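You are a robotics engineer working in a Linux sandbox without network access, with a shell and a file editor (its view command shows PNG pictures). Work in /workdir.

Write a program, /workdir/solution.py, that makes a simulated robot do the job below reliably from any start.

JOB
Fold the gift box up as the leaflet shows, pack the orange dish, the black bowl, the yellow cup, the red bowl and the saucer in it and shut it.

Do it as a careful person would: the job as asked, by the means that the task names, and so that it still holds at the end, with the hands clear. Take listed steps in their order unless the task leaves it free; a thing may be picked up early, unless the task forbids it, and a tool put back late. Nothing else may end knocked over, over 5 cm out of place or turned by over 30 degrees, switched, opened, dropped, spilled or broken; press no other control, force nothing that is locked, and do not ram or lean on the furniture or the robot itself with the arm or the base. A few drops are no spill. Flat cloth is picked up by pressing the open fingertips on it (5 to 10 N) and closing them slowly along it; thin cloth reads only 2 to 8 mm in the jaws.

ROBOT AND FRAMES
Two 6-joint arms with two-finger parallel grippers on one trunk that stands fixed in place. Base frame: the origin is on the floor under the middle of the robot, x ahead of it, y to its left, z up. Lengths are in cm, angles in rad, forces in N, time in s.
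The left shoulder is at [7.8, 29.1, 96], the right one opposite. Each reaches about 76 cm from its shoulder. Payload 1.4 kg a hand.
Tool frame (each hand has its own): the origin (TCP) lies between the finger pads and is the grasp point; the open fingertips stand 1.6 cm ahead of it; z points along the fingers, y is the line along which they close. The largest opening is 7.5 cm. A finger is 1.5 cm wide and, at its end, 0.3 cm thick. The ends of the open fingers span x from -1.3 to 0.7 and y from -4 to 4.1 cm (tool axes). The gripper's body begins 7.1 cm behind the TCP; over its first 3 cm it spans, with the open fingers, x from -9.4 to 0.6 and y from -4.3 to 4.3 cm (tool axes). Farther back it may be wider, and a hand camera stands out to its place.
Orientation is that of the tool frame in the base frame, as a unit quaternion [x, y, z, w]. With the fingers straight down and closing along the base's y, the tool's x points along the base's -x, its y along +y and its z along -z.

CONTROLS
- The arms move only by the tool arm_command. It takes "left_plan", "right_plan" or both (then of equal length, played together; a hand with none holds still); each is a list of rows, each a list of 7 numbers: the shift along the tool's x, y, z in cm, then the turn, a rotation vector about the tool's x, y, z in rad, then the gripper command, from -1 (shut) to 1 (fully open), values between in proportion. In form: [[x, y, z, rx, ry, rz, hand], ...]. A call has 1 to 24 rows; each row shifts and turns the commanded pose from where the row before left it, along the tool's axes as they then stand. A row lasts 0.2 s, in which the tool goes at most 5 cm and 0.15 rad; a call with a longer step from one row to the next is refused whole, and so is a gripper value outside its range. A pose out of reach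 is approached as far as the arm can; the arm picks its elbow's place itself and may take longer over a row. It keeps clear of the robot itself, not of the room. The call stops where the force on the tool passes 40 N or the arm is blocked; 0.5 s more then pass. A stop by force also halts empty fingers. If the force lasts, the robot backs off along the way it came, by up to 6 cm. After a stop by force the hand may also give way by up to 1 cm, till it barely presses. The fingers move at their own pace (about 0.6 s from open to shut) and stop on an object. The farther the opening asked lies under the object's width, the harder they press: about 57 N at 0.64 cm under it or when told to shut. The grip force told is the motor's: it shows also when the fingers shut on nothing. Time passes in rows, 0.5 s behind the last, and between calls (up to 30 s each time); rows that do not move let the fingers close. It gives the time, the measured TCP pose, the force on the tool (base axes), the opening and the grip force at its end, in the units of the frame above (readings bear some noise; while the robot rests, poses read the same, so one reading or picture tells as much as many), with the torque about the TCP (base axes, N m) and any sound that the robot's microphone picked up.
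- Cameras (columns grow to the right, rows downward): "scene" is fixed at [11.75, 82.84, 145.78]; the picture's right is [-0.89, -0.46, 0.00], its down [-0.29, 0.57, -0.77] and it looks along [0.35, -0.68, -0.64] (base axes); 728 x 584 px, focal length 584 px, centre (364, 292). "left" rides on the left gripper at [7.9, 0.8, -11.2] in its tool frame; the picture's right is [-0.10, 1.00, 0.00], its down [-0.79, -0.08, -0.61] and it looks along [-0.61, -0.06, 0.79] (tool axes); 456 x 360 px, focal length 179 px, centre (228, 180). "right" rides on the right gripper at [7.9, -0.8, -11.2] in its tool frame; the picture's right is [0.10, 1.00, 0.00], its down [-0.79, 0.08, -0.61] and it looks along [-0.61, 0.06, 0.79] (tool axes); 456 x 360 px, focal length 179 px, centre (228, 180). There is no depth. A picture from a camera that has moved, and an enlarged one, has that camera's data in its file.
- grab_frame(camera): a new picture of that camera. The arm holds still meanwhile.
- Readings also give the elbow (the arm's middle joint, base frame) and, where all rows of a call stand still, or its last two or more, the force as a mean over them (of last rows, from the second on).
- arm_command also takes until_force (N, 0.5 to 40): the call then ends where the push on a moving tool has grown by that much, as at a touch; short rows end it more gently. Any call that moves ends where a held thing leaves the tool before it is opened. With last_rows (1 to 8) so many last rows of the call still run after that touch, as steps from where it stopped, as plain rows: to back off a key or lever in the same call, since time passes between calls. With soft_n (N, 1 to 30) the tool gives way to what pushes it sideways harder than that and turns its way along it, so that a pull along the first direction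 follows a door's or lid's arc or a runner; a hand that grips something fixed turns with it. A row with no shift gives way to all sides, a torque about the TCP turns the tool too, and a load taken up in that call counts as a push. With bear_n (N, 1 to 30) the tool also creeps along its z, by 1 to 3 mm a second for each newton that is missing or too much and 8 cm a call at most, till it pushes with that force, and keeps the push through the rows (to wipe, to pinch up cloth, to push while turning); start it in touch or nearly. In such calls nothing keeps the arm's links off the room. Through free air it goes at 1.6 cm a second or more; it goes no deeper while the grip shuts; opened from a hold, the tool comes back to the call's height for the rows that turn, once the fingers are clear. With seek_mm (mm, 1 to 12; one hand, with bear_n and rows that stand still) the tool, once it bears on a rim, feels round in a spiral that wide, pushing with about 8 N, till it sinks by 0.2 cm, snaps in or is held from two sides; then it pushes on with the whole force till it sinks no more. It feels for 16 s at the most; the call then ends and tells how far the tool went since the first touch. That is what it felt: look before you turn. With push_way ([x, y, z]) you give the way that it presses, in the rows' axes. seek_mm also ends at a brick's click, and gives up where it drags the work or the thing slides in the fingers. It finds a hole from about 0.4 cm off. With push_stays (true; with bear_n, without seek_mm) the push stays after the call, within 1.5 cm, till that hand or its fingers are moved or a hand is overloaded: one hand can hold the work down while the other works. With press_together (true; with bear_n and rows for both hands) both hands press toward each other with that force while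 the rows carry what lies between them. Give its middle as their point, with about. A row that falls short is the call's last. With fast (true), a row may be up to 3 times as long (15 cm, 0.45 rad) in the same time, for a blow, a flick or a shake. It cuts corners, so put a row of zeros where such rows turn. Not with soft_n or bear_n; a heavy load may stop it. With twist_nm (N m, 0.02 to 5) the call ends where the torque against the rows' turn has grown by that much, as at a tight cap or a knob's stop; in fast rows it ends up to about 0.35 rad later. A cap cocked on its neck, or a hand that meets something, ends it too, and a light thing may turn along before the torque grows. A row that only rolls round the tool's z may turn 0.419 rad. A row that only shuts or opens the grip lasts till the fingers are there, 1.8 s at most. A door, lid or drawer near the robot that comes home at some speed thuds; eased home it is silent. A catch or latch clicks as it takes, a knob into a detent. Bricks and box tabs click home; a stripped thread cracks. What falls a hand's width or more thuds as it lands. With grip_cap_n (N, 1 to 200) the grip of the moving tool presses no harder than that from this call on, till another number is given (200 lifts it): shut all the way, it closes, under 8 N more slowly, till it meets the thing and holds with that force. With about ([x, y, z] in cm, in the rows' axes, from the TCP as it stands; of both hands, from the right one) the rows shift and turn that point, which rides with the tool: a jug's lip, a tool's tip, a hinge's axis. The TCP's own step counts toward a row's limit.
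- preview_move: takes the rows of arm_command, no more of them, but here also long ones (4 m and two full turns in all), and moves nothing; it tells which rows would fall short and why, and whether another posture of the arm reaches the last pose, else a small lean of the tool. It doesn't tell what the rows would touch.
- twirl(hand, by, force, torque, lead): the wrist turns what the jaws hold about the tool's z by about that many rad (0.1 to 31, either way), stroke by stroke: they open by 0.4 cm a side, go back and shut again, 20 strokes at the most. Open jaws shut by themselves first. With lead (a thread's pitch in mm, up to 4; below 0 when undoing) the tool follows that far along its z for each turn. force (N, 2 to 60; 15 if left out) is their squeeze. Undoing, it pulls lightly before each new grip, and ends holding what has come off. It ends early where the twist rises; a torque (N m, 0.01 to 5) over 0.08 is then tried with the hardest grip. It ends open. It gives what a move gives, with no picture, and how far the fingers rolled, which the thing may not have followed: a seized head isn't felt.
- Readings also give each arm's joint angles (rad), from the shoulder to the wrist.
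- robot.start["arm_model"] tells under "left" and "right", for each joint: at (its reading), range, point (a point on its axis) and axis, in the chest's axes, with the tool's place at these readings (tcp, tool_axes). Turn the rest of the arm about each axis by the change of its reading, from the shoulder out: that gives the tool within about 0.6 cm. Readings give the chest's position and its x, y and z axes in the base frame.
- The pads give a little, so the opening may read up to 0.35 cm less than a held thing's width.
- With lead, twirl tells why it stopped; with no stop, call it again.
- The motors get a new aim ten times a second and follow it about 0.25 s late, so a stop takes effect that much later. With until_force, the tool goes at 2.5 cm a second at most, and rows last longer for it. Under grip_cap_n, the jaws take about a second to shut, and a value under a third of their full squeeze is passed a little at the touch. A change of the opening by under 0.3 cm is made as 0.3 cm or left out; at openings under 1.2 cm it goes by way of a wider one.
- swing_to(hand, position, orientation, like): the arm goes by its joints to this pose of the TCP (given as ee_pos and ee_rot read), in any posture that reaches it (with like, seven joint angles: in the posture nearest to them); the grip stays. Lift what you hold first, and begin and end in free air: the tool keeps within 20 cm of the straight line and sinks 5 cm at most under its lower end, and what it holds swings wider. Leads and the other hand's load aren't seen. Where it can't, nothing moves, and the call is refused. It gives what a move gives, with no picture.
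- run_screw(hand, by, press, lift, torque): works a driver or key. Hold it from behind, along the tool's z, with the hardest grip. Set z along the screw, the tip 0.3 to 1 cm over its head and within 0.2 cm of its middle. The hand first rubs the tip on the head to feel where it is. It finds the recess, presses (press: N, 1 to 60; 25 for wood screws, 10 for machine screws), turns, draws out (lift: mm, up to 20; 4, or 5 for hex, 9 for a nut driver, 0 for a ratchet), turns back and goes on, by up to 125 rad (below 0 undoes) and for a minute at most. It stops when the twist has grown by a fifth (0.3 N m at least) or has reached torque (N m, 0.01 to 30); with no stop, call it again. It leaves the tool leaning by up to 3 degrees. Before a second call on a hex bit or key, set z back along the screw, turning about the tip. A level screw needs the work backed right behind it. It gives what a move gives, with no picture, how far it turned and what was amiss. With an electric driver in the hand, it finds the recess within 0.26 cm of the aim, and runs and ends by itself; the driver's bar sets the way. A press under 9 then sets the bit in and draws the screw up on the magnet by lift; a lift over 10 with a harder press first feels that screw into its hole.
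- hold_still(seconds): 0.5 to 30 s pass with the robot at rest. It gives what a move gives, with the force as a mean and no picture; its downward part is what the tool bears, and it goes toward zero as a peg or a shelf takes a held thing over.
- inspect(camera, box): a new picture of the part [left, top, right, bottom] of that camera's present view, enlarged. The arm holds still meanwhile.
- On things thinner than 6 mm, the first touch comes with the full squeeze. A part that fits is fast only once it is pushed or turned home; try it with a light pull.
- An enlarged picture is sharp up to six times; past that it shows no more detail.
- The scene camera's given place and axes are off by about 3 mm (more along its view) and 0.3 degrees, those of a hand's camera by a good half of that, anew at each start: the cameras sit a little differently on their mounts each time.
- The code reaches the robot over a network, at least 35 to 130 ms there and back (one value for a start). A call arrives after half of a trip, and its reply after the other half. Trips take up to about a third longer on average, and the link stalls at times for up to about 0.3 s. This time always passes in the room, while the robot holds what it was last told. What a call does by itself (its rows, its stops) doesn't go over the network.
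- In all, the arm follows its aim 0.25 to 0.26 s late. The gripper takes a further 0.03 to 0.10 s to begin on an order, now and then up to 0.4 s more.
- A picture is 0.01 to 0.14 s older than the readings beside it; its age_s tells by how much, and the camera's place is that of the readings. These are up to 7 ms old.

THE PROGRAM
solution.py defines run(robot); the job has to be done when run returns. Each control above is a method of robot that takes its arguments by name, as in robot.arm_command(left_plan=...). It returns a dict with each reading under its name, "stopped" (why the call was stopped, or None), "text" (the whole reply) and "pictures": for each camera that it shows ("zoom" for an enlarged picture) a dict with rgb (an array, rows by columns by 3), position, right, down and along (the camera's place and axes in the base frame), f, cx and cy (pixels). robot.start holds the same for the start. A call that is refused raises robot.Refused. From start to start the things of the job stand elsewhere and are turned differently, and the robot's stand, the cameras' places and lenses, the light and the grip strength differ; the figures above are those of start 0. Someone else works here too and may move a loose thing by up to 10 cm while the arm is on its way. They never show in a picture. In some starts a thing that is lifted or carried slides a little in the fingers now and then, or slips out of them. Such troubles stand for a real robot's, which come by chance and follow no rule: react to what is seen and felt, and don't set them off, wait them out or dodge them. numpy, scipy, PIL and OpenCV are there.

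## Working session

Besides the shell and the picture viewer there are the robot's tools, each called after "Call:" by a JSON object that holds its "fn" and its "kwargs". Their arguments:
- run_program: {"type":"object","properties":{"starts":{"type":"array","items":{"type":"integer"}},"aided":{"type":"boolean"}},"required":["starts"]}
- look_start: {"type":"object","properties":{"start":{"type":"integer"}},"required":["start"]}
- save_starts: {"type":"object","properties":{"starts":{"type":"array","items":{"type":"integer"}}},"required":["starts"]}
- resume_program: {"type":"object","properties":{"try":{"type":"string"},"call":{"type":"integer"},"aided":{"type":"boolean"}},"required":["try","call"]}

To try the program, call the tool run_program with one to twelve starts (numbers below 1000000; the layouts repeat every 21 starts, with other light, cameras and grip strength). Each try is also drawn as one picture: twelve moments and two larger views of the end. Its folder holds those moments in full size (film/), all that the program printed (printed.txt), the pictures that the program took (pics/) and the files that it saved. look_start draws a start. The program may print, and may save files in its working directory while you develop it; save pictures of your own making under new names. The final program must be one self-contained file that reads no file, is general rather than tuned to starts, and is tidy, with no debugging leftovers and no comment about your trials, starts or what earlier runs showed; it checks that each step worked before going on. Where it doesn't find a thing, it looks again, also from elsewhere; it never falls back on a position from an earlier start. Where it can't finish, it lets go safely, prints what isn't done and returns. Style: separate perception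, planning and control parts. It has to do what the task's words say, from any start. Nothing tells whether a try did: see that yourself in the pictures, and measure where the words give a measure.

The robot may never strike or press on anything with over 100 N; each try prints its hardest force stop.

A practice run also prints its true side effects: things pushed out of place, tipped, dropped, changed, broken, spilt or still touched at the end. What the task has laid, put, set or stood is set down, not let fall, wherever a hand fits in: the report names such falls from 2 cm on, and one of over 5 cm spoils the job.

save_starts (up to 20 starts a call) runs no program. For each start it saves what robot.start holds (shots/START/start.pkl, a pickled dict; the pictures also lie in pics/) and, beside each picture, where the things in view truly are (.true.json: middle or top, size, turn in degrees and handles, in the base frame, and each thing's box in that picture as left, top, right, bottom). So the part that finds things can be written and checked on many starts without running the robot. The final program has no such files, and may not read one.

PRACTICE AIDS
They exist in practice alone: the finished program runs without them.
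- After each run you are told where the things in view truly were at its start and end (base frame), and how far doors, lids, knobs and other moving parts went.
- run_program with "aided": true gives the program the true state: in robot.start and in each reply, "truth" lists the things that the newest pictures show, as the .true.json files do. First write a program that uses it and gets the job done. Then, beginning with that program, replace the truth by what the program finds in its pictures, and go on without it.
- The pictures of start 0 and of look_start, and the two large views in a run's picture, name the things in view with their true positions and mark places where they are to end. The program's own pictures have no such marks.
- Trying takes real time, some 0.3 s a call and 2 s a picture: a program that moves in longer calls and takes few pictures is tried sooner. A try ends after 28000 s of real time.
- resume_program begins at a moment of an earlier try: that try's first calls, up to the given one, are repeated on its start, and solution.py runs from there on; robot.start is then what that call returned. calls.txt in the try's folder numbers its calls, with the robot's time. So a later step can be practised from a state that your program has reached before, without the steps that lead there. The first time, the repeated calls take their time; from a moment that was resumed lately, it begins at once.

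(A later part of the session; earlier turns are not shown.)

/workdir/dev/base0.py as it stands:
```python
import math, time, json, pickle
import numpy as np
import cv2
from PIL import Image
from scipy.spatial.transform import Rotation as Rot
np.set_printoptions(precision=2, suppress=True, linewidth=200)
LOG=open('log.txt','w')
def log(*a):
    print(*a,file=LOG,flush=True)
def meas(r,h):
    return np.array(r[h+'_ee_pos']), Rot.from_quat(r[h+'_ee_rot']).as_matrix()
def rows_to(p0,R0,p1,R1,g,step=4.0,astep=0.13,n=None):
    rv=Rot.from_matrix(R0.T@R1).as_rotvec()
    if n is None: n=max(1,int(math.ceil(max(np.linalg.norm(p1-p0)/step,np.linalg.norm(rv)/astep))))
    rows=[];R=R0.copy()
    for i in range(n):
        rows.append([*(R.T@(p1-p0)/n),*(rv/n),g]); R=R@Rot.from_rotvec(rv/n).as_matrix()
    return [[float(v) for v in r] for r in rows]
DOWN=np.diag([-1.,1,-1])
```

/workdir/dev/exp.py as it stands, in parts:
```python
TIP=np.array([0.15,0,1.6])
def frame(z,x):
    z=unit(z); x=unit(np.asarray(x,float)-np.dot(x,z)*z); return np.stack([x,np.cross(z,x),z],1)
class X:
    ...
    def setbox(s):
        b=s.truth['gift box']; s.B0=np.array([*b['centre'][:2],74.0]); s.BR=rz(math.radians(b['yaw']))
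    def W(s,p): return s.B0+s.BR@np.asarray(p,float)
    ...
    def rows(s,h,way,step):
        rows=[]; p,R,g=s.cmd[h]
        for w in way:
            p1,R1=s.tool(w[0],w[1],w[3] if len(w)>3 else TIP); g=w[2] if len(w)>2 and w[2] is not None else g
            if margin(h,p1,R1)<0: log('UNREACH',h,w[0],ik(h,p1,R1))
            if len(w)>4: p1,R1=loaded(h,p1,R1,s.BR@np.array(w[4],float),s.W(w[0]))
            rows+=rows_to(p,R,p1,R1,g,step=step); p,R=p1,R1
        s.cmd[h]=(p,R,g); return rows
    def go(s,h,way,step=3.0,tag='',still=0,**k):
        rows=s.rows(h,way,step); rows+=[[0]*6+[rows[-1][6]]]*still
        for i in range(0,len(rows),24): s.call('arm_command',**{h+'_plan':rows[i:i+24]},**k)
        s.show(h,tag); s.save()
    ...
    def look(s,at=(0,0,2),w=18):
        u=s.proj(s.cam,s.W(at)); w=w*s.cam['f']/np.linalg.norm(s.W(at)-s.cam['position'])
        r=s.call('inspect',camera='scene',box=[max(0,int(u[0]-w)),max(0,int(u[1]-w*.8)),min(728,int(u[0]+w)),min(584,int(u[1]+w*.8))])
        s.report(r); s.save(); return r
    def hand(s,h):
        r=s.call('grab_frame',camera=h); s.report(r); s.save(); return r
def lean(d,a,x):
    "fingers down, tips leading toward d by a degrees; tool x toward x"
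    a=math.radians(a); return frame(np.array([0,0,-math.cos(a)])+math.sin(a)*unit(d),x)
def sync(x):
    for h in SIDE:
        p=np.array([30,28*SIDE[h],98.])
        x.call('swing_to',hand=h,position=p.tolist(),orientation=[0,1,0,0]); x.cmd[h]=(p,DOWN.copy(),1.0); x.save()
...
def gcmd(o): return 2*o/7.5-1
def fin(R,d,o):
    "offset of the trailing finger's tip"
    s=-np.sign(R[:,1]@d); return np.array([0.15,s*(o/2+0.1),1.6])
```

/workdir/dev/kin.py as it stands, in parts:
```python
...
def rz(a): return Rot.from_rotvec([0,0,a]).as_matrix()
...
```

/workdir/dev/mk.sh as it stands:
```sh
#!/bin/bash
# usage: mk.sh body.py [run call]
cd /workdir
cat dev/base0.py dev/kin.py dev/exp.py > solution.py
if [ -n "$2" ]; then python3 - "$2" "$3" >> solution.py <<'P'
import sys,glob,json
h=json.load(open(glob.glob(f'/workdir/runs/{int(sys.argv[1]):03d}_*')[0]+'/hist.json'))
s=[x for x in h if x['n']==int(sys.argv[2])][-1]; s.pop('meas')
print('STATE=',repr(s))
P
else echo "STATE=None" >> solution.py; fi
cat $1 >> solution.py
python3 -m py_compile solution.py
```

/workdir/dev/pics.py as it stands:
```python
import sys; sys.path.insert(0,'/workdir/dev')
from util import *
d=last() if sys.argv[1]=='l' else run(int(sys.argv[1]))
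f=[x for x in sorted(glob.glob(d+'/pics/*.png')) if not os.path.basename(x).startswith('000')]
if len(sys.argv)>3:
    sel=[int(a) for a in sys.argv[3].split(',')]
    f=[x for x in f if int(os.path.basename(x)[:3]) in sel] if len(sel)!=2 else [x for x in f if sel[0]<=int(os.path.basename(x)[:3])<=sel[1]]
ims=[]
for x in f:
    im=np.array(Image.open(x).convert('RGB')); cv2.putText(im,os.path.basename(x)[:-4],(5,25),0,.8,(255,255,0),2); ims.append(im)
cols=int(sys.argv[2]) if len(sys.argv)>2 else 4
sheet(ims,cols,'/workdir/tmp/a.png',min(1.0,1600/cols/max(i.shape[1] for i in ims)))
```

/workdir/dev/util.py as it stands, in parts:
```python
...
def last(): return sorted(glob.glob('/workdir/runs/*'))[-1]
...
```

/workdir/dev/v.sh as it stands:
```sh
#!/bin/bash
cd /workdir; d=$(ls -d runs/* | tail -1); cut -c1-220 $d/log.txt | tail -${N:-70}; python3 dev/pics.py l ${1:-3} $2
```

```bash
/workdir/dev/v.sh 4
```

```text
3  r cmd [ 4. -3.  2.] tip [ 4.59 -2.99  2.86] F [-2.5 -2.5  1.4] o 4.9
4 F3 r cmd [ 3.15 -3.98 -0.84] tip [ 3.63 -3.69  0.54] F [ 0.2 -0.4  5.8] o 4.9
5 F8 r cmd [ 1.65 -5.66 -2.77] tip [ 3.65 -3.85  0.41] F [-1.8 -1.1  9.6] o 4.9
6 F14 r cmd [-0.24 -7.77 -4.83] tip [ 3.52 -3.85  0.26] F [-0.6 -2.2 16.2] o 4.9
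7 F20 r cmd [-2.23 -9.94 -6.61] tip [ 3.3  -3.97  0.11] F [ 0.3 -1.3 21.6] o 4.9
8 lean15 l cmd [-10.58   2.     3.  ] tip [-10.38   1.76   3.69] F [-0.9  1.1  2.5] o 7.51
9  l cmd [-11.3    2.21   0.26] tip [-10.87   2.15   1.32] F [-1.8  1.4  5.9] o 7.51
10  l cmd [-5.86  1.07  2.19] tip [-9.29  1.72  1.5 ] F [-7.6  1.1  4. ] o 7.51
TXT left hand out of reach, approached as far as the arm can: row 9 (row 9: the arm would meet the other arm; short by 0.3 cm and 0.017 rad)
11  l cmd [-1.45  0.18  5.45] tip [-8.84  2.09  1.66] F [-12.2   2.9   1.5] o 7.51
    ([45.0, -2.4, 74.1], -15.0, 0) {}
TXT left hand out of reach, approached as far as the arm can: row 1 (row 1: the arm would meet the other arm; short by 0.3 cm and 0.0 rad)
13  l cmd [-0.94  0.16  6.96] tip [-8.82  2.09  1.66] F [-12.1   3.    1.6] o 7.51
    ([45.0, -2.4, 74.1], -15.0, 0) {}
TXT left hand out of reach, approached as far as the arm can: row 1 (row 1: the arm would meet the other arm; short by 0.4 cm and 0.0 rad)
15  l cmd [-0.8   0.22  7.73] tip [-8.82  2.11  1.66] F [-11.7   3.1   1.1] o 7.51
    ([45.0, -2.4, 74.1], -15.0, 0) {}
TXT left hand out of reach, approached as far as the arm can: row 1 (row 1: the arm would meet the other arm; short by 0.5 cm and 0.0 rad)
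17  l cmd [-0.45  0.31  8.72] tip [-8.81  2.11  1.66] F [-12.4   3.2   1.2] o 7.51
    ([45.0, -2.4, 74.1], -15.0, 0) {}
19  l cmd [-10.58   2.     5.  ] tip [-12.34   2.63   1.3 ] F [ 1.8 -0.7 -2.8] o 7.51
STOP stopped in row 5 (left hand): the force on the tool passed its limit at 40 N (the readings are from after the stop); the commanded pose is now the measured one
20 lean35 l cmd [-13.97   2.09   2.1 ] tip [-13.97   2.09   2.1 ] F [ 0.3 -0.4  1.9] o 4.99
21  l cmd [-13.34   2.47   0.42] tip [-13.91   2.22   1.96] F [-10.    2.8  17.1] o 4.99
STOP stopped in row 8 (left hand): the force on the tool passed its limit at 40 N (the readings are from after the stop); the commanded pose is now the measured one
22  l cmd [-13.54   2.08   2.12] tip [-13.54   2.08   2.12] F [-0.1 -2.1 -0.3] o 4.99
23  l cmd [-5.87  0.48  5.9 ] tip [-6.13  0.65  5.82] F [-3.5  2.2  2.3] o 4.99
    ([45.1, -2.3, 74.1], -15.0, 0) {'left side': 0.7}
25  l cmd [-5.1   0.35  7.71] tip [-5.36  0.52  6.7 ] F [-0.2 -0.1 -2.6] o 4.99
    ([45.1, -2.3, 74.1], -15.0, 0) {'left side': 0.7}
27  l cmd [-4.93  0.4   8.52] tip [-5.1   0.62  7.3 ] F [-0.  -0.7 -3.4] o 4.99
    ([45.1, -2.3, 74.1], -15.0, 0) {'left side': 0.7}
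29  l cmd [-4.55  0.48  9.55] tip [-4.95  0.55  8.48] F [-0.6  0.3 -3.5] o 4.99
    ([45.1, -2.3, 74.1], -15.0, 0) {'left side': 0.7}
31  l cmd [-12.17   2.     5.49] tip [-11.77   2.     5.12] F [ 4.2 -2.  -3.8] o 4.99
```

View /workdir/tmp/a.png

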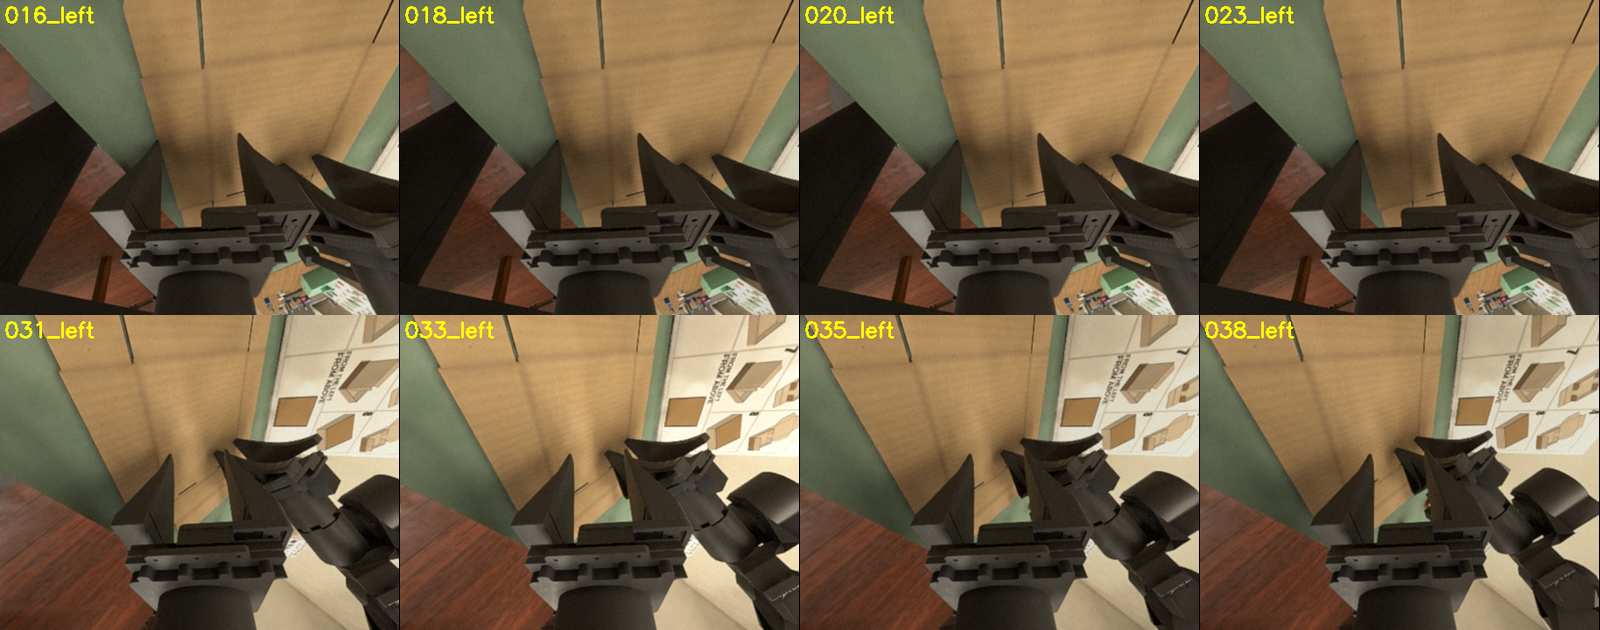

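```bash
cd /workdir; cat > tmp/e1.py <<'E'
def main(x):
    sync(x)
    Rr=lean([0,1,0],35,[0,-1,0]); d=np.array([1.,0,0]); P=[4,-7,0.5]
    x.go('right',[([4,-7,8],Rr,0.3),([4,-7,1],Rr)],step=3)
    for F in (15,): x.go('right',[(P,Rr,0.3,TIP,[0,0,-F])],step=.8,still=2,tag=f'F{F}')
    for a,o in ((15,5),):
        Rl=lean(d,a,[0,1,0]); f=fin(Rl,d,o); g=gcmd(o)
        x.go('left',[([-14.3,5,8],Rl,g,f),([-14.3,5,2],Rl,g,f)],step=3,tag=f'lean{a}')
        x.go('left',[([-14.3,5,0.2],Rl,g,f,[0,0,-3])],step=.5,still=2)
        x.go('left',[([-13.2,5,0.2],Rl,g,f,[7,0,-3])],step=.5,still=2)
        x.hand('left')
        for u,z in ((-13.1,0.8),(-13,1.3),(-12.9,1.8),(-12.5,2.6),(-12,3.3)):
            x.go('left',[([u,5,z],Rl,g,f,[7,0,0])],step=.4,still=2)
            x.hand('left')
        x.go('left',[([-14.3,5,4],Rl,g,f)])
        x.hand('left')
E
dev/mk.sh tmp/e1.py
```

```text
(no output)
```

Call:
{"fn": "run_program", "kwargs": {"starts": [4], "aided": true}}

```text
start 4: the program ran to its end; ended at 29 s after 20 calls; force stops 0; side effects: market is still touched; picture: runs/014_start4/film.png
truly, at the start (base frame, cm): gift box middle [44.7, -2.4, 74.1], turned -14.0 degrees; orange dish middle [52.4, -34.6, 74.9], turned -89.0 degrees; gift box inside top [44.8, -2.3, 74.3], turned -14.0 degrees; black bowl middle [60.9, -31.2, 75.0], turned 56.0 degrees; yellow cup middle [39.5, -29.2, 75.1], turned -43.0 degrees; red bowl middle [43.8, 39.5, 75.0], turned -51.0 degrees; saucer middle [34.6, 34.2, 74.8], turned -95.0 degrees; gift box lid flap middle [52.5, 28.8, 74.1], turned to 0.0 degrees (shut 90.0, open 0.0); gift box left lid wing middle [40.7, 21.5, 74.1], turned to 0.0 degrees (shut 90.0, open 0.0); gift box lid middle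 [50.0, 18.8, 74.1], turned to 0.0 degrees (shut 90.0, open 0.0); gift box inner wall middle [40.6, -18.9, 74.1], turned to -0.0 degrees (shut 90.0, open 0.0); gift box left back ear middle [37.0, 11.0, 74.1], turned to 0.0 degrees (shut 90.0, open 0.0)
truly, at the end (base frame, cm): gift box middle [45.5, -2.4, 74.2], turned -17.0 degrees; orange dish middle [52.4, -34.6, 74.9], turned -89.0 degrees; gift box inside top [45.5, -2.2, 74.3], turned -17.0 degrees; black bowl middle [60.9, -31.2, 75.0], turned 56.0 degrees; yellow cup middle [39.5, -29.2, 75.1], turned -43.0 degrees; red bowl middle [43.8, 39.5, 75.0], turned -51.0 degrees; saucer middle [34.6, 34.2, 74.8], turned -95.0 degrees; gift box front wall middle [42.2, -13.1, 74.2], turned to 0.9 degrees (shut 90.0, open 0.0); gift box wall top middle [41.3, -15.9, 74.2], turned to -0.0 degrees (shut 90.0, open 0.0); gift box left side middle [35.2, 0.8, 74.2], turned to 0.6 degrees (shut 90.0, open 0.0); gift box right front ear middle [52.4, -16.2, 74.2], turned to 1.1 degrees (shut 90.0, open 0.0); gift box left back ear middle [38.5, 11.5, 74.2], turned to -0.0 degrees (shut 90.0, open 0.0); gift box inner wall middle [40.5, -18.6, 74.3], turned to -0.0 degrees (shut 90.0, open 0.0); gift box right side middle [55.7, -5.5, 74.2], turned to 0.0 degrees (shut 90.0, open 0.0); gift box left front ear middle [32.0, -10.0, 74.2], turned to 1.1 degrees (shut 90.0, open 0.0); gift box back wall middle [48.8, 8.4, 74.2], turned to -0.2 degrees (shut 90.0, open 0.0)
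truly, parts that move: gift box lid flap turns from 90 (shut) to 0 (open) degrees: 0 at the start, 0 to 0 on the way, 0 at the end; gift box left lid wing turns from 90 (shut) to 0 (open) degrees: 0 at the start, 0 to 0 on the way, 0 at the end; gift box lid turns from 90 (shut) to 0 (open) degrees: 0 at the start, 0 to 0 on the way, 0 at the end; gift box inner wall turns from 90 (shut) to 0 (open) degrees: -0 at the start, -0 to -0 on the way, -0 at the end; gift box left back ear turns from 90 (shut) to 0 (open) degrees: 0 at the start, 0 to 0 on the way, -0 at the end; gift box back wall turns from 90 (shut) to 0 (open) degrees: -0 at the start, -1.7 to -0 on the way, -0.2 at the end; gift box left side turns from 90 (shut) to 0 (open) degrees: -0 at the start, -0 to 4.5 on the way, 0.6 at the end; gift box right lid wing turns from 90 (shut) to 0 (open) degrees: 0 at the start, 0 to 0 on the way, 0 at the end
```

```bash
/workdir/dev/v.sh 4
```

```text
3  r cmd [ 4. -7.  1.] tip [ 4.42 -7.1   1.64] F [ 1.5 -0.   1.6] o 4.9
4 F15 r cmd [ -0.48 -11.57  -4.47] tip [ 3.47 -7.93  0.2 ] F [-3.6 -2.4 17. ] o 4.9
5 lean15 l cmd [-11.79   5.     2.67] tip [-11.55   4.87   3.56] F [ 0.8 -0.6  2.2] o 4.99
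6  l cmd [-12.43   5.15   0.21] tip [-12.27   5.15   1.  ] F [-0.9  0.9  6.3] o 4.99
7  l cmd [-6.2   3.73  2.59] tip [-10.2    4.96   1.24] F [-9.9  3.4  3.8] o 5.05
    ([44.9, -2.4, 74.1], -15.0, 0) {}
9  l cmd [-5.53  3.66  4.01] tip [-9.77  5.33  1.52] F [-7.4  2.9 -1.8] o 5.05
    ([45.2, -2.4, 74.2], -16.0, 0) {'left side': 1.2, 'back wall': -0.6}
11  l cmd [-5.45  3.68  4.5 ] tip [-9.73  5.36  1.68] F [-7.1  2.5 -2.4] o 5.05
    ([45.2, -2.4, 74.2], -16.0, 1) {'front wall': 0.7, 'left side': 2.3, 'right front ear': 0.6, 'back wall': -1.0}
13  l cmd [-5.37  3.7   4.99] tip [-9.68  5.37  1.92] F [-5.2  1.9 -3.8] o 5.05
    ([45.3, -2.4, 74.3], -16.0, 1) {'front wall': 1.3, 'left side': 3.3, 'right front ear': 1.2, 'back wall': -1.5, 'left front ear': 1.0}
15  l cmd [-5.    3.75  5.79] tip [-9.42  5.53  2.43] F [-6.4  2.3 -4.1] o 5.05
    ([45.4, -2.4, 74.6], -17.0, 3) {'front wall': 3.0, 'left side': 4.5, 'right front ear': 2.8, 'back wall': -1.7, 'left front ear': 2.5}
17  l cmd [-4.52  3.79  6.5 ] tip [-5.68  3.8   5.41] F [-0.5 -0.7 -1.7] o 4.99
    ([45.5, -2.4, 74.2], -17.0, 0) {'front wall': 0.9, 'right front ear': 1.1, 'left side': 0.6, 'left front ear': 1.1}
19  l cmd [-11.79   5.     4.67] tip [-11.21   5.14   4.2 ] F [ 6.2 -2.8 -2.8] o 4.99
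    ([45.5, -2.4, 74.2], -17.0, 0) {'front wall': 0.9, 'left side': 0.6, 'right front ear': 1.1, 'left front ear': 1.1}
```

View /workdir/tmp/a.png

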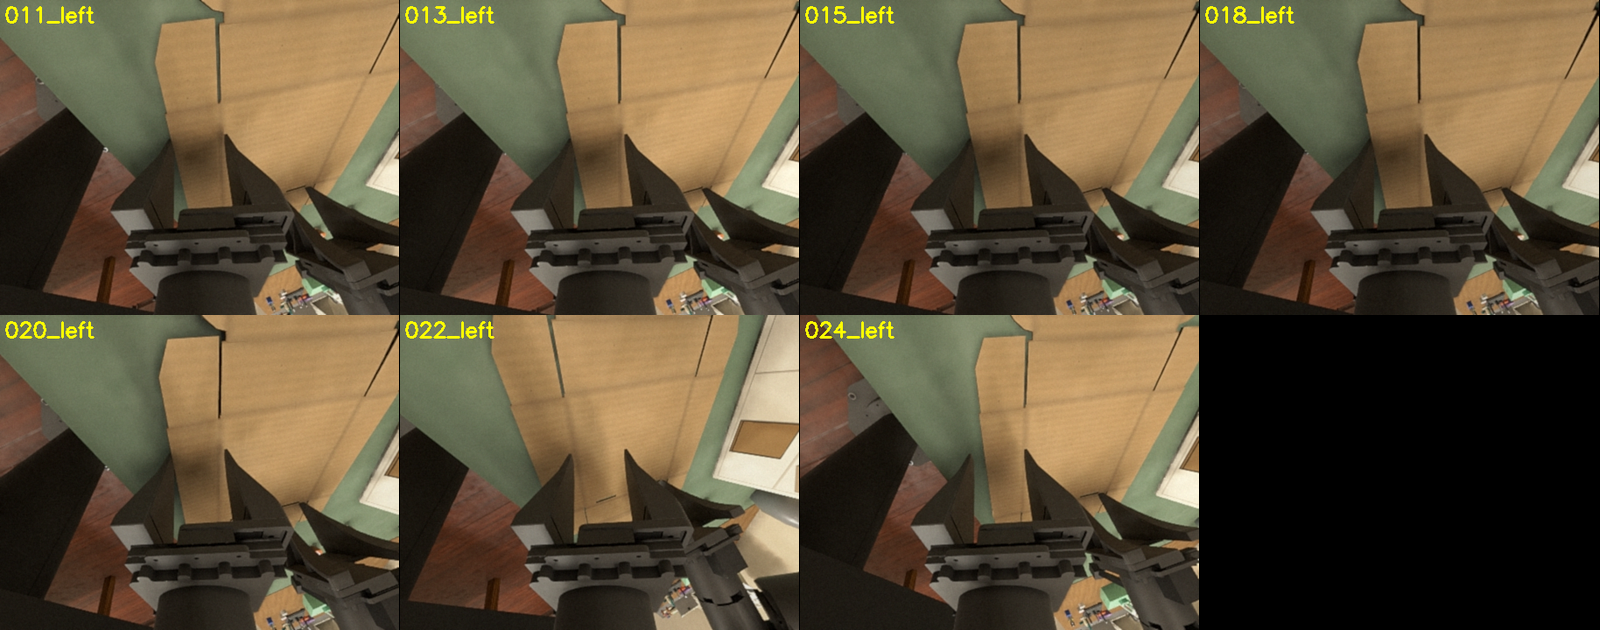

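```bash
cd /workdir; python3 - <<'E'
s=open('/workdir/dev/exp.py').read()
s=s.replace("s.W(w[0]))\n","s.W(w[5] if len(w)>5 else w[0]))\n")
open('/workdir/dev/exp.py','w').write(s)
E
cat > tmp/e1.py <<'E'
def main(x):
    sync(x)
    h='right'; d=np.array([1.,0,0]); o=6.6; g=gcmd(o)
    R=lean(d,-2.5,[0,-1,0]); f=fin(R,d,o); P=np.array([7.3,0,0.4])
    x.go(h,[(P+[0,0,8],R,g,f),(P+[0,0,0.7],R,g,f)],step=3,still=2)
    x.go(h,[(P,R,g,f,[0,0,-18],P+[1.3,0,0])],step=.6,still=2)
    x.hand(h)
    x.go(h,[(P,R,-1,f,[0,0,-18],P+[1.0,0,0])],step=.6,still=6,grip_cap_n=7)
    x.hand(h)
    o=x.last[h+'_opening']; 
    if o<4.5: o=5.5
    f=fin(R,d,o)
    for a in (5,12,20,30,40,50):
        R=lean(d,a,[0,-1,0])
        x.go(h,[(P,R,-1,f,[0,0,-18],P)],step=.6,still=2,tag=str(a))
        x.hand(h)
    x.go(h,[(P,R,1,f,[0,0,-10],P)],step=.6,still=2)
    x.go(h,[(P+[-3,0,6],R,1,f)],step=1,still=2)
    x.look()
E
dev/mk.sh tmp/e1.py
```

```text
(no output)
```

Call:
{"fn": "run_program", "kwargs": {"starts": [33], "aided": true}}

```text
start 33: the program ran to its end; ended at 31 s after 22 calls; force stops 1, the hardest at 40 N; side effects: none; picture: runs/015_start33/film.png
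truly, at the start (base frame, cm): gift box middle [29.0, -5.3, 74.1], turned -2.0 degrees; orange dish middle [53.2, -29.3, 74.9], turned 68.0 degrees; gift box inside top [29.0, -5.2, 74.3], turned -2.0 degrees; black bowl middle [50.5, -42.7, 75.0], turned -93.0 degrees; yellow cup middle [29.2, -35.4, 75.1], turned -56.0 degrees; red bowl middle [24.3, 41.3, 75.0], turned -146.0 degrees; saucer middle [43.3, 30.5, 74.8], turned -75.0 degrees; gift box lid flap middle [30.0, 26.8, 74.1], turned to 0.0 degrees (shut 90.0, open 0.0); gift box right lid wing middle [39.4, 16.6, 74.1], turned to 0.0 degrees (shut 90.0, open 0.0); gift box lid middle [29.7, 16.6, 74.1], turned to 0.0 degrees (shut 90.0, open 0.0); gift box left lid wing middle [20.0, 17.2, 74.1], turned to 0.0 degrees (shut 90.0, open 0.0); green wheel cover middle [44.5, -90.0, 77.5], turned -88.0 degrees; gift box inner wall middle [28.5, -22.3, 74.1], turned to -0.0 degrees (shut 90.0, open 0.0); gift box wall top middle [28.6, -19.5, 74.1], turned to -0.0 degrees (shut 90.0, open 0.0)
truly, at the end (base frame, cm): gift box middle [27.5, -5.2, 74.2], turned -4.0 degrees; orange dish middle [53.2, -29.3, 74.9], turned 68.0 degrees; gift box inside top [27.5, -5.1, 74.3], turned -4.0 degrees; black bowl middle [50.5, -42.7, 75.0], turned -93.0 degrees; yellow cup middle [29.2, -35.4, 75.1], turned -56.0 degrees; red bowl middle [24.3, 41.3, 75.0], turned -146.0 degrees; saucer middle [43.3, 30.5, 74.8], turned -75.0 degrees; gift box right side middle [38.2, -6.0, 74.2], turned to 0.5 degrees (shut 90.0, open 0.0); gift box right back ear middle [39.0, 5.1, 74.2], turned to 0.5 degrees (shut 90.0, open 0.0); gift box right front ear middle [37.3, -17.3, 74.2], turned to 0.3 degrees (shut 90.0, open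 0.0); gift box back wall middle [28.3, 6.0, 74.2], turned to -0.0 degrees (shut 90.0, open 0.0); gift box front wall middle [26.6, -16.4, 74.2], turned to 0.1 degrees (shut 90.0, open 0.0); gift box wall top middle [26.4, -19.3, 74.2], turned to -0.1 degrees (shut 90.0, open 0.0); gift box left side middle [16.8, -4.4, 74.2], turned to 0.0 degrees (shut 90.0, open 0.0); gift box inner wall middle [26.2, -22.2, 74.2], turned to -0.0 degrees (shut 90.0, open 0.0); gift box left back ear middle [17.6, 6.7, 74.2], turned to 0.2 degrees (shut 90.0, open 0.0)
truly, parts that move: gift box lid flap turns from 90 (shut) to 0 (open) degrees: 0 at the start, 0 to 0 on the way, 0 at the end; gift box right lid wing turns from 90 (shut) to 0 (open) degrees: 0 at the start, 0 to 0 on the way, 0 at the end; gift box lid turns from 90 (shut) to 0 (open) degrees: 0 at the start, 0 to 0 on the way, 0 at the end; gift box left lid wing turns from 90 (shut) to 0 (open) degrees: 0 at the start, 0 to 0 on the way, 0 at the end; gift box inner wall turns from 90 (shut) to 0 (open) degrees: -0 at the start, -0 to -0 on the way, -0 at the end; gift box wall top turns from 90 (shut) to 0 (open) degrees: -0 at the start, -0.1 to -0 on the way, -0.1 at the end; gift box back wall turns from 90 (shut) to 0 (open) degrees: -0 at the start, -0 to 0.1 on the way, -0 at the end; gift box right back ear turns from 90 (shut) to 0 (open) degrees: 0 at the start, 0 to 0.5 on the way, 0.5 at the end
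```

```bash
/workdir/dev/v.sh 5
```

```text
3  r cmd [10.7   0.    0.95] tip [10.98 -0.05  1.7 ] F [-0.8 -1.3  2. ] o 6.6
4  r cmd [ 9.63 -0.32 -4.2 ] tip [10.73 -0.03  0.17] F [-1.  -1.8 17.4] o 6.6
    ([29.0, -5.3, 74.1], -2.0, 0) {}
6  r cmd [ 9.78 -0.27 -4.18] tip [10.37 -0.08  0.09] F [-2.1 -1.9 17.2] o 5.56
    ([29.1, -5.3, 74.1], -2.0, 0) {}
8 5 r cmd [ 8.27 -0.76 -3.53] tip [10.28 -0.07  0.41] F [ 4.5  2.3 17.7] o 5.54
    ([29.1, -5.3, 74.1], -2.0, 0) {'right side': 8.7}
10 12 r cmd [ 7.16 -1.28 -3.24] tip [ 8.99 -0.18  0.27] F [ 0.7  1.2 15.8] o 1.56
    ([29.6, -5.3, 74.1], -1.0, 0) {}
STOP stopped in row 3 (right hand): the force on the tool passed its limit at 40 N (the readings are from after the stop); the commanded pose is now the measured one
12 20 r cmd [ 8.71 -0.32  0.39] tip [ 8.71 -0.32  0.39] F [ 0.8  0.7 -0.5] o 0.0
    ([30.0, -5.4, 74.1], -1.0, 0) {}
14 30 r cmd [ 5.02 -2.41 -3.22] tip [ 8.59 -0.28  0.05] F [ 1.3  2.7 13.1] o 0.0
    ([30.0, -5.4, 74.1], -1.0, 0) {}
16 40 r cmd [ 4.47 -2.72 -3.48] tip [ 8.47 -0.11  0.01] F [3.8 1.4 9.7] o 0.0
    ([30.0, -5.4, 74.1], -1.0, 0) {}
18 50 r cmd [ 4.42 -2.7  -3.76] tip [ 8.04 -0.1   0.01] F [4.  0.9 9.9] o 0.0
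    ([29.6, -5.3, 74.1], -2.0, 0) {}
20  r cmd [ 6.7  -1.33 -1.1 ] tip [ 9.9  -0.02  2.96] F [ 2.5 -1.3  8.4] o 7.36
21  r cmd [6.15 0.   8.61] tip [ 6.   -0.4   7.55] F [ 0.8 -0.9 -3.3] o 7.46
    ([27.5, -5.2, 74.2], -4.0, 0) {}
```

View /workdir/tmp/a.png

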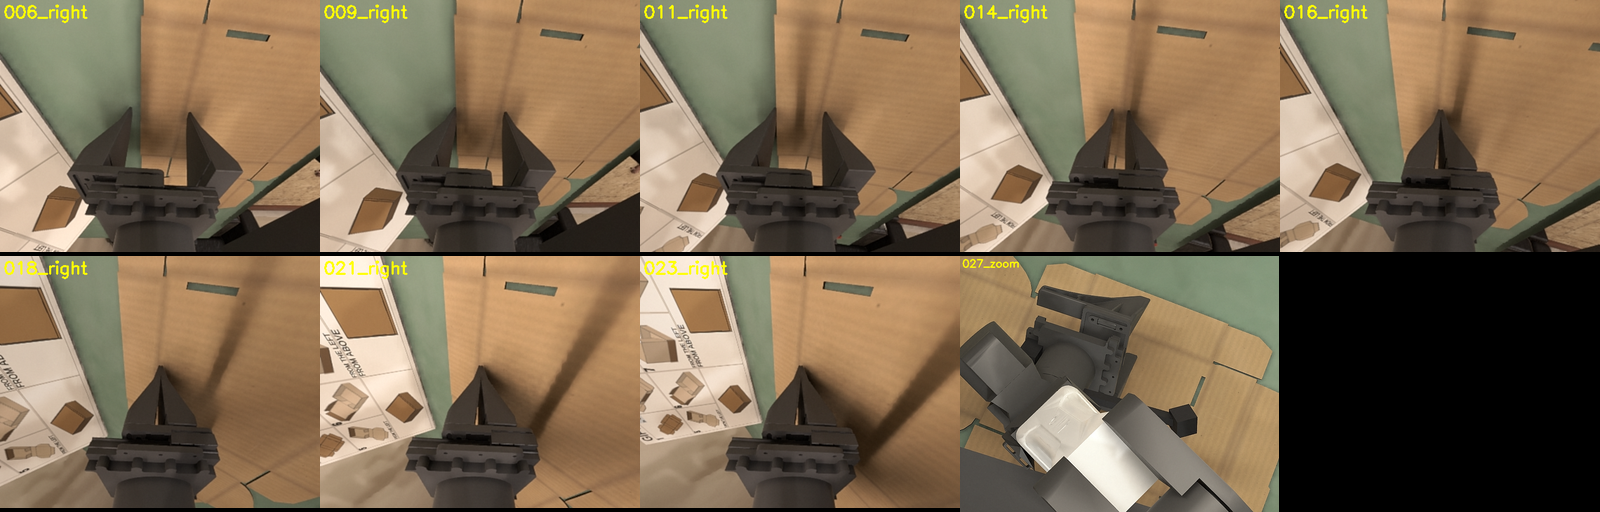

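```bash
cd /workdir; cat > tmp/e1.py <<'E'
def main(x):
    sync(x)
    h='right'; d=np.array([1.,0,0])
    Rr=lean([0,1,0],35,[0,-1,0]); g=gcmd(4); P=np.array([-1,-4,0.4])
    x.go(h,[(P+[0,0,8],Rr,g),(P+[0,0,0.7],Rr,g)],step=3)
    x.go(h,[(P,Rr,g,TIP,[0,0,-8])],step=.8)
    x.B0=np.array([43.,-4.7,74]); x.BR=np.eye(3)
    x.go(h,[(P,Rr,g,TIP,[-2,0,-8])],step=.8,still=2)
    x.go(h,[(P,Rr,g,TIP,[0,0,-15])],step=.8,still=2)
    x.look(); x.setbox()
    h='left'; o=0
    Rl=lean([1,-1,0],25,[0,1,0]); y=5
    x.go(h,[([-15,y,8],Rl,-1),([-15,y,-2],Rl,-1)],step=3,still=2)
    x.hand(h)
    for u,z in ((-11,-2),(-10,-1),(-9.5,0),(-9.5,1),(-9,2)):
        x.go(h,[([u,y,z],Rl,-1)],step=.4,still=2)
        x.hand(h)
E
dev/mk.sh tmp/e1.py
```

```text
(no output)
```

Call:
{"fn": "run_program", "kwargs": {"starts": [15], "aided": true}}

```text
start 15: the program ran to its end; ended at 29 s after 19 calls; force stops 0; side effects: market is still touched; market left side is still touched; picture: runs/016_start15/film.png
truly, at the start (base frame, cm): gift box middle [49.4, -4.7, 74.1], turned 7.0 degrees; orange dish middle [45.8, -30.5, 74.9], turned -124.0 degrees; gift box inside top [49.4, -4.5, 74.3], turned 7.0 degrees; black bowl middle [72.3, -35.3, 75.0], turned 88.0 degrees; yellow cup middle [44.6, -38.6, 75.1], turned -158.0 degrees; red bowl middle [54.9, 39.7, 75.0], turned -21.0 degrees; saucer middle [42.3, 36.7, 74.8], turned -15.0 degrees; gift box left lid wing middle [37.0, 16.1, 74.1], turned to 0.0 degrees (shut 90.0, open 0.0); gift box left back ear middle [37.4, 5.0, 74.1], turned to 0.0 degrees (shut 90.0, open 0.0); gift box lid middle [46.6, 17.0, 74.1], turned to 0.0 degrees (shut 90.0, open 0.0); gift box back wall middle [48.0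, 6.4, 74.1], turned to -0.0 degrees (shut 90.0, open 0.0); gift box left side middle [38.8, -6.1, 74.1], turned to -0.0 degrees (shut 90.0, open 0.0); gift box lid flap middle [45.3, 27.2, 74.1], turned to 0.0 degrees (shut 90.0, open 0.0); gift box right lid wing middle [56.2, 18.6, 74.1], turned to 0.0 degrees (shut 90.0, open 0.0); gift box right back ear middle [58.6, 7.7, 74.1], turned to 0.0 degrees (shut 90.0, open 0.0); gift box left front ear middle [40.2, -17.2, 74.1], turned to -0.0 degrees (shut 90.0, open 0.0)
truly, at the end (base frame, cm): gift box middle [46.1, -4.7, 74.1], turned -1.0 degrees; orange dish middle [45.8, -30.5, 74.9], turned -124.0 degrees; gift box inside top [46.1, -4.6, 74.3], turned -1.0 degrees; black bowl middle [72.3, -35.3, 75.0], turned 88.0 degrees; yellow cup middle [44.6, -38.6, 75.1], turned -158.0 degrees; red bowl middle [54.9, 39.7, 75.0], turned -21.0 degrees; saucer middle [42.3, 36.7, 74.8], turned -15.0 degrees; gift box left back ear middle [35.6, 6.6, 74.3], turned to 0.2 degrees (shut 90.0, open 0.0); gift box front wall middle [45.9, -16.0, 74.2], turned to 0.0 degrees (shut 90.0, open 0.0); gift box left side middle [35.4, -4.6, 74.3], turned to 4.0 degrees (shut 90.0, open 0.0); gift box wall top middle [45.9, -18.8, 74.2], turned to -0.0 degrees (shut 90.0, open 0.0); gift box left front ear middle [35.2, -15.8, 74.3], turned to 0.1 degrees (shut 90.0, open 0.0); gift box inner wall middle [45.8, -21.7, 74.2], turned to -0.0 degrees (shut 90.0, open 0.0); gift box back wall middle [46.3, 6.5, 74.1], turned to 0.0 degrees (shut 90.0, open 0.0); gift box right side middle [56.8, -4.9, 74.2], turned to 0.0 degrees (shut 90.0, open 0.0); gift box right front ear middle [56.6, -16.1, 74.2], turned to 0.0 degrees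 (shut 90.0, open 0.0)
truly, parts that move: gift box left lid wing turns from 90 (shut) to 0 (open) degrees: 0 at the start, 0 to 0 on the way, 0 at the end; gift box left back ear turns from 90 (shut) to 0 (open) degrees: 0 at the start, 0 to 0.2 on the way, 0.2 at the end; gift box lid turns from 90 (shut) to 0 (open) degrees: 0 at the start, 0 to 0 on the way, 0 at the end; gift box back wall turns from 90 (shut) to 0 (open) degrees: -0 at the start, -0 to -0 on the way, 0 at the end; gift box left side turns from 90 (shut) to 0 (open) degrees: -0 at the start, -0 to 4 on the way, 4 at the end; gift box lid flap turns from 90 (shut) to 0 (open) degrees: 0 at the start, 0 to 0 on the way, 0 at the end; gift box right lid wing turns from 90 (shut) to 0 (open) degrees: 0 at the start, 0 to 0 on the way, 0 at the end; gift box right back ear turns from 90 (shut) to 0 (open) degrees: 0 at the start, 0 to 0 on the way, 0 at the end
```

```bash
/workdir/dev/v.sh 4
```

```text
3  r cmd [-1.  -4.   1.1] tip [-0.64 -4.19  1.83] F [-0.2  0.8  2.4] o 4.0
4  r cmd [-3.19 -5.39 -2.5 ] tip [-1.46 -4.44  0.36] F [ 4.2 -0.9  8.3] o 4.0
5  r cmd [-5.02 -6.01 -2.28] tip [-0.06 -4.39  0.33] F [7.8 0.3 6.8] o 3.96
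6  r cmd [-5.21 -7.45 -3.77] tip [ 0.05 -4.51  0.21] F [ 4.4 -0.2 13.7] o 3.98
    ([45.6, -4.4, 74.1], 3.0, 0) {}
8  l cmd [-15.   5.  -2.] tip [-14.82   4.82  -1.45] F [ 0.1 -0.3  2.2] o 0.0
    ([45.6, -4.4, 74.1], 3.0, 0) {}
10  l cmd [-11.   5.  -2.] tip [-13.11   5.18  -2.07] F [-8.1  4.2  5.1] o 0.0
    ([45.8, -4.5, 74.1], 1.0, 0) {}
12  l cmd [-10.   5.  -1.] tip [-12.65   5.44  -1.82] F [-7.2  2.7  0.1] o 0.0
    ([46.0, -4.7, 74.1], 0.0, 0) {'left side': 1.7}
14  l cmd [-9.5  5.   0. ] tip [-12.6    5.5   -1.68] F [-6.5  1.1 -3. ] o 0.0
    ([46.1, -4.7, 74.1], -1.0, 0) {'left side': 2.2}
16  l cmd [-9.5  5.   1. ] tip [-12.56   5.57  -1.35] F [-4.8 -1.4 -6.9] o 0.0
    ([46.1, -4.7, 74.1], -1.0, 0) {'left side': 3.9}
18  l cmd [-9.  5.  2.] tip [-12.53   5.81  -0.76] F [-4.5 -1.9 -7.7] o 0.0
    ([46.1, -4.7, 74.1], -1.0, 0) {'left side': 4.0}
```

View /workdir/tmp/a.png

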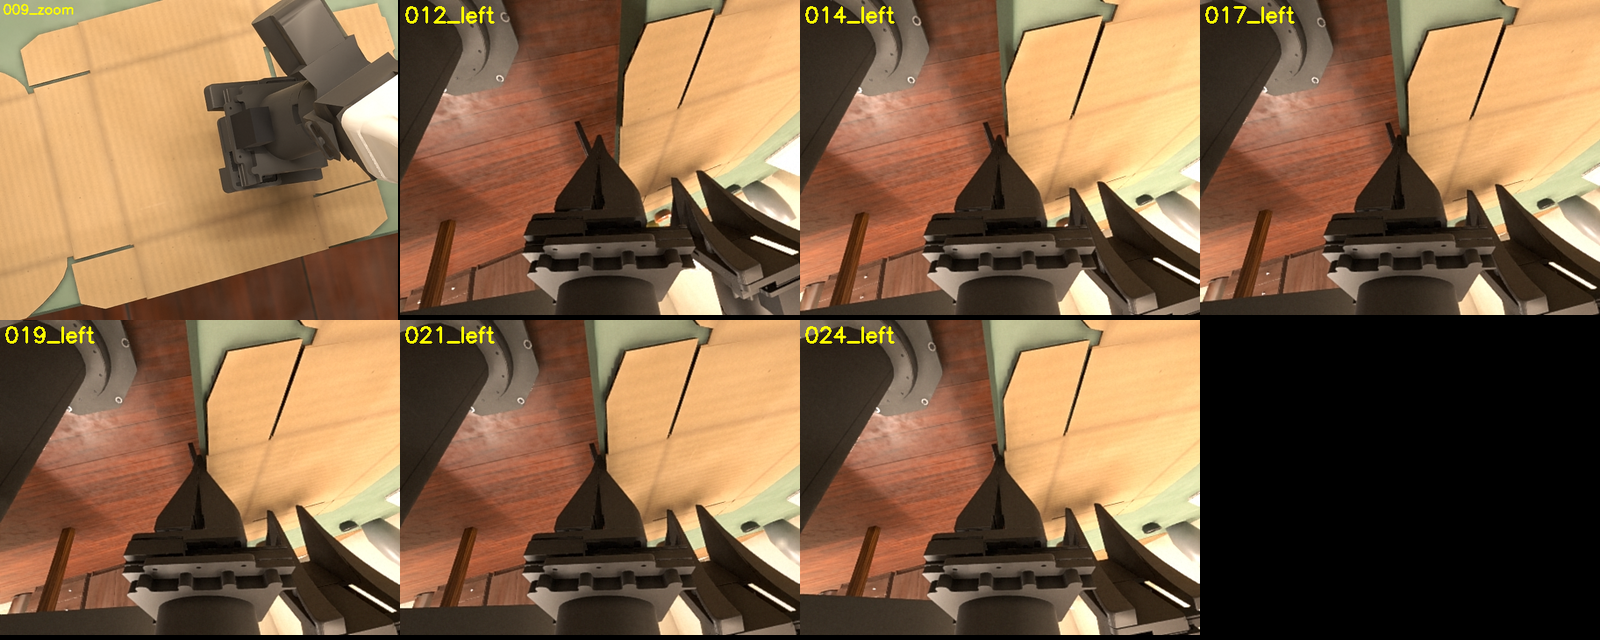

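```bash
cd /workdir; cat > tmp/e1.py <<'E'
def main(x):
    sync(x)
    h='right'; d=np.array([1.,0,0])
    Rr=lean([0,1,0],35,[0,-1,0]); g=gcmd(4); P=np.array([-1,-4,0.4])
    x.go(h,[(P+[0,0,8],Rr,g),(P+[0,0,0.7],Rr,g)],step=3)
    x.go(h,[(P,Rr,g,TIP,[0,0,-6])],step=.8)
    x.B0=np.array([41.5,-4.7,74]); x.BR=rz(-0.05)
    x.go(h,[(P,Rr,g,TIP,[-6,0,-6])],step=.8,still=2)
    x.go(h,[(P,Rr,g,TIP,[-0,0,-15])],step=.8,still=2)
    x.look(); x.setbox()
    h='left'; o=4; g=gcmd(o)
    Rl=frame([.42,-.35,-.84],[0,1,0]); y=4; f=fin(Rl,d,o)
    x.go(h,[([-14.5,y,8],Rl,g,f),([-14.5,y,-2],Rl,g,f)],step=3,still=2)
    x.hand(h)
    for u,z in ((-12,-2),(-10.5,-1),(-9.5,0),(-9.5,1),(-9,2),(-8.5,3),(-7.5,3.5)):
        x.go(h,[([u,y,z],Rl,g,f)],step=.4,still=2)
        x.hand(h)
E
dev/mk.sh tmp/e1.py
```

```text
(no output)
```

Call:
{"fn": "run_program", "kwargs": {"starts": [15], "aided": true}}

```text
start 15: the program ran to its end; ended at 34 s after 23 calls; force stops 0; side effects: market is still touched; market left side is still touched; picture: runs/017_start15/film.png
truly, at the start (base frame, cm): gift box middle [49.4, -4.7, 74.1], turned 7.0 degrees; orange dish middle [45.8, -30.5, 74.9], turned -124.0 degrees; gift box inside top [49.4, -4.5, 74.3], turned 7.0 degrees; black bowl middle [72.3, -35.3, 75.0], turned 88.0 degrees; yellow cup middle [44.6, -38.6, 75.1], turned -158.0 degrees; red bowl middle [54.9, 39.7, 75.0], turned -21.0 degrees; saucer middle [42.3, 36.7, 74.8], turned -15.0 degrees; gift box left lid wing middle [37.0, 16.1, 74.1], turned to 0.0 degrees (shut 90.0, open 0.0); gift box left back ear middle [37.4, 5.0, 74.1], turned to 0.0 degrees (shut 90.0, open 0.0); gift box lid middle [46.6, 17.0, 74.1], turned to 0.0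 degrees (shut 90.0, open 0.0); gift box back wall middle [48.0, 6.4, 74.1], turned to -0.0 degrees (shut 90.0, open 0.0); gift box left side middle [38.8, -6.1, 74.1], turned to -0.0 degrees (shut 90.0, open 0.0); gift box lid flap middle [45.3, 27.2, 74.1], turned to 0.0 degrees (shut 90.0, open 0.0); gift box right lid wing middle [56.2, 18.6, 74.1], turned to 0.0 degrees (shut 90.0, open 0.0); gift box right back ear middle [58.6, 7.7, 74.1], turned to 0.0 degrees (shut 90.0, open 0.0); gift box left front ear middle [40.2, -17.2, 74.1], turned to -0.0 degrees (shut 90.0, open 0.0)
truly, at the end (base frame, cm): gift box middle [44.7, -5.2, 74.1], turned -11.0 degrees; orange dish middle [45.8, -30.5, 74.9], turned -124.0 degrees; gift box inside top [44.8, -5.1, 74.3], turned -11.0 degrees; black bowl middle [72.3, -35.3, 75.0], turned 88.0 degrees; yellow cup middle [44.6, -38.6, 75.1], turned -158.0 degrees; red bowl middle [54.9, 39.7, 75.0], turned -21.0 degrees; saucer middle [42.3, 36.7, 74.8], turned -15.0 degrees; gift box left side middle [34.2, -3.3, 74.6], turned to 10.8 degrees (shut 90.0, open 0.0); gift box left back ear middle [36.3, 7.7, 74.6], turned to 0.4 degrees (shut 90.0, open 0.0); gift box front wall middle [42.7, -16.3, 74.2], turned to 0.0 degrees (shut 90.0, open 0.0); gift box left front ear middle [32.2, -14.3, 74.6], turned to 0.1 degrees (shut 90.0, open 0.0); gift box wall top middle [42.1, -19.1, 74.2], turned to -0.0 degrees (shut 90.0, open 0.0); gift box inner wall middle [41.6, -21.9, 74.2], turned to -0.0 degrees (shut 90.0, open 0.0); gift box back wall middle [46.8, 5.8, 74.2], turned to 0.0 degrees (shut 90.0, open 0.0); gift box right side middle [55.3, -7.2, 74.2], turned to 0.1 degrees (shut 90.0, open 0.0); gift box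 right front ear middle [53.2, -18.2, 74.2], turned to 0.1 degrees (shut 90.0, open 0.0)
truly, parts that move: gift box left lid wing turns from 90 (shut) to 0 (open) degrees: 0 at the start, 0 to 0 on the way, 0 at the end; gift box left back ear turns from 90 (shut) to 0 (open) degrees: 0 at the start, 0 to 0.4 on the way, 0.4 at the end; gift box lid turns from 90 (shut) to 0 (open) degrees: 0 at the start, 0 to 0 on the way, 0 at the end; gift box back wall turns from 90 (shut) to 0 (open) degrees: -0 at the start, -0 to 0.1 on the way, 0 at the end; gift box left side turns from 90 (shut) to 0 (open) degrees: -0 at the start, -0 to 10.8 on the way, 10.8 at the end; gift box lid flap turns from 90 (shut) to 0 (open) degrees: 0 at the start, 0 to 0 on the way, 0 at the end; gift box right lid wing turns from 90 (shut) to 0 (open) degrees: 0 at the start, 0 to 0 on the way, 0 at the end; gift box right back ear turns from 90 (shut) to 0 (open) degrees: 0 at the start, 0 to 0 on the way, 0 at the end
```

```bash
/workdir/dev/v.sh 5
```

```text
3  r cmd [-1.  -4.   1.1] tip [-0.65 -4.17  1.8 ] F [-0.6  0.7  2.1] o 4.0
4  r cmd [-2.62 -5.03 -1.8 ] tip [-1.42 -4.48  0.38] F [-1.4 -1.2  6.3] o 4.0
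5  r cmd [-8.02 -6.33 -2.09] tip [-2.22 -4.16  0.24] F [ 5.5 -0.5  6.9] o 4.04
6  r cmd [-5.17 -7.78 -3.58] tip [-1.9  -4.29  0.17] F [-0.4 -0.5 16.2] o 4.04
    ([43.1, -4.1, 74.1], 0.0, 0) {}
8  l cmd [-12.62   4.    -1.06] tip [-12.3    3.68  -0.06] F [-1.8  1.2  6.1] o 4.0
    ([43.1, -4.1, 74.1], 0.0, 0) {}
10  l cmd [-10.12   4.    -1.06] tip [-10.89   3.65  -0.15] F [-10.    5.2   9.7] o 4.02
    ([43.2, -4.1, 74.1], 0.0, 0) {}
12  l cmd [-8.62  4.   -0.06] tip [-10.42   3.82  -0.03] F [-10.8   3.2   7.7] o 4.02
    ([43.4, -4.2, 74.1], -2.0, 0) {'left side': 2.0}
14  l cmd [-7.62  4.    0.94] tip [-9.99  3.9   0.09] F [-9.2  2.1  4.3] o 4.04
    ([43.7, -4.4, 74.1], -3.0, 0) {'left side': 3.8}
16  l cmd [-7.62  4.    1.94] tip [-9.92  3.93  0.23] F [-5.4 -1.4 -4.3] o 4.05
    ([43.7, -4.4, 74.1], -3.0, 0) {'left side': 4.8}
18  l cmd [-7.12  4.    2.94] tip [-9.45  4.43  0.67] F [-2.9 -0.8 -5.2] o 4.02
    ([44.1, -4.7, 74.1], -6.0, 0) {'left side': 7.1}
20  l cmd [-6.62  4.    3.94] tip [-9.23  4.88  1.35] F [-2.9 -0.2 -6. ] o 4.04
    ([44.3, -4.8, 74.1], -7.0, 0) {'left side': 9.0}
22  l cmd [-5.62  4.    4.44] tip [-8.42  5.31  1.71] F [-4.5  0.7 -5.1] o 4.04
    ([44.7, -5.2, 74.1], -11.0, 0) {'left side': 10.8}
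```

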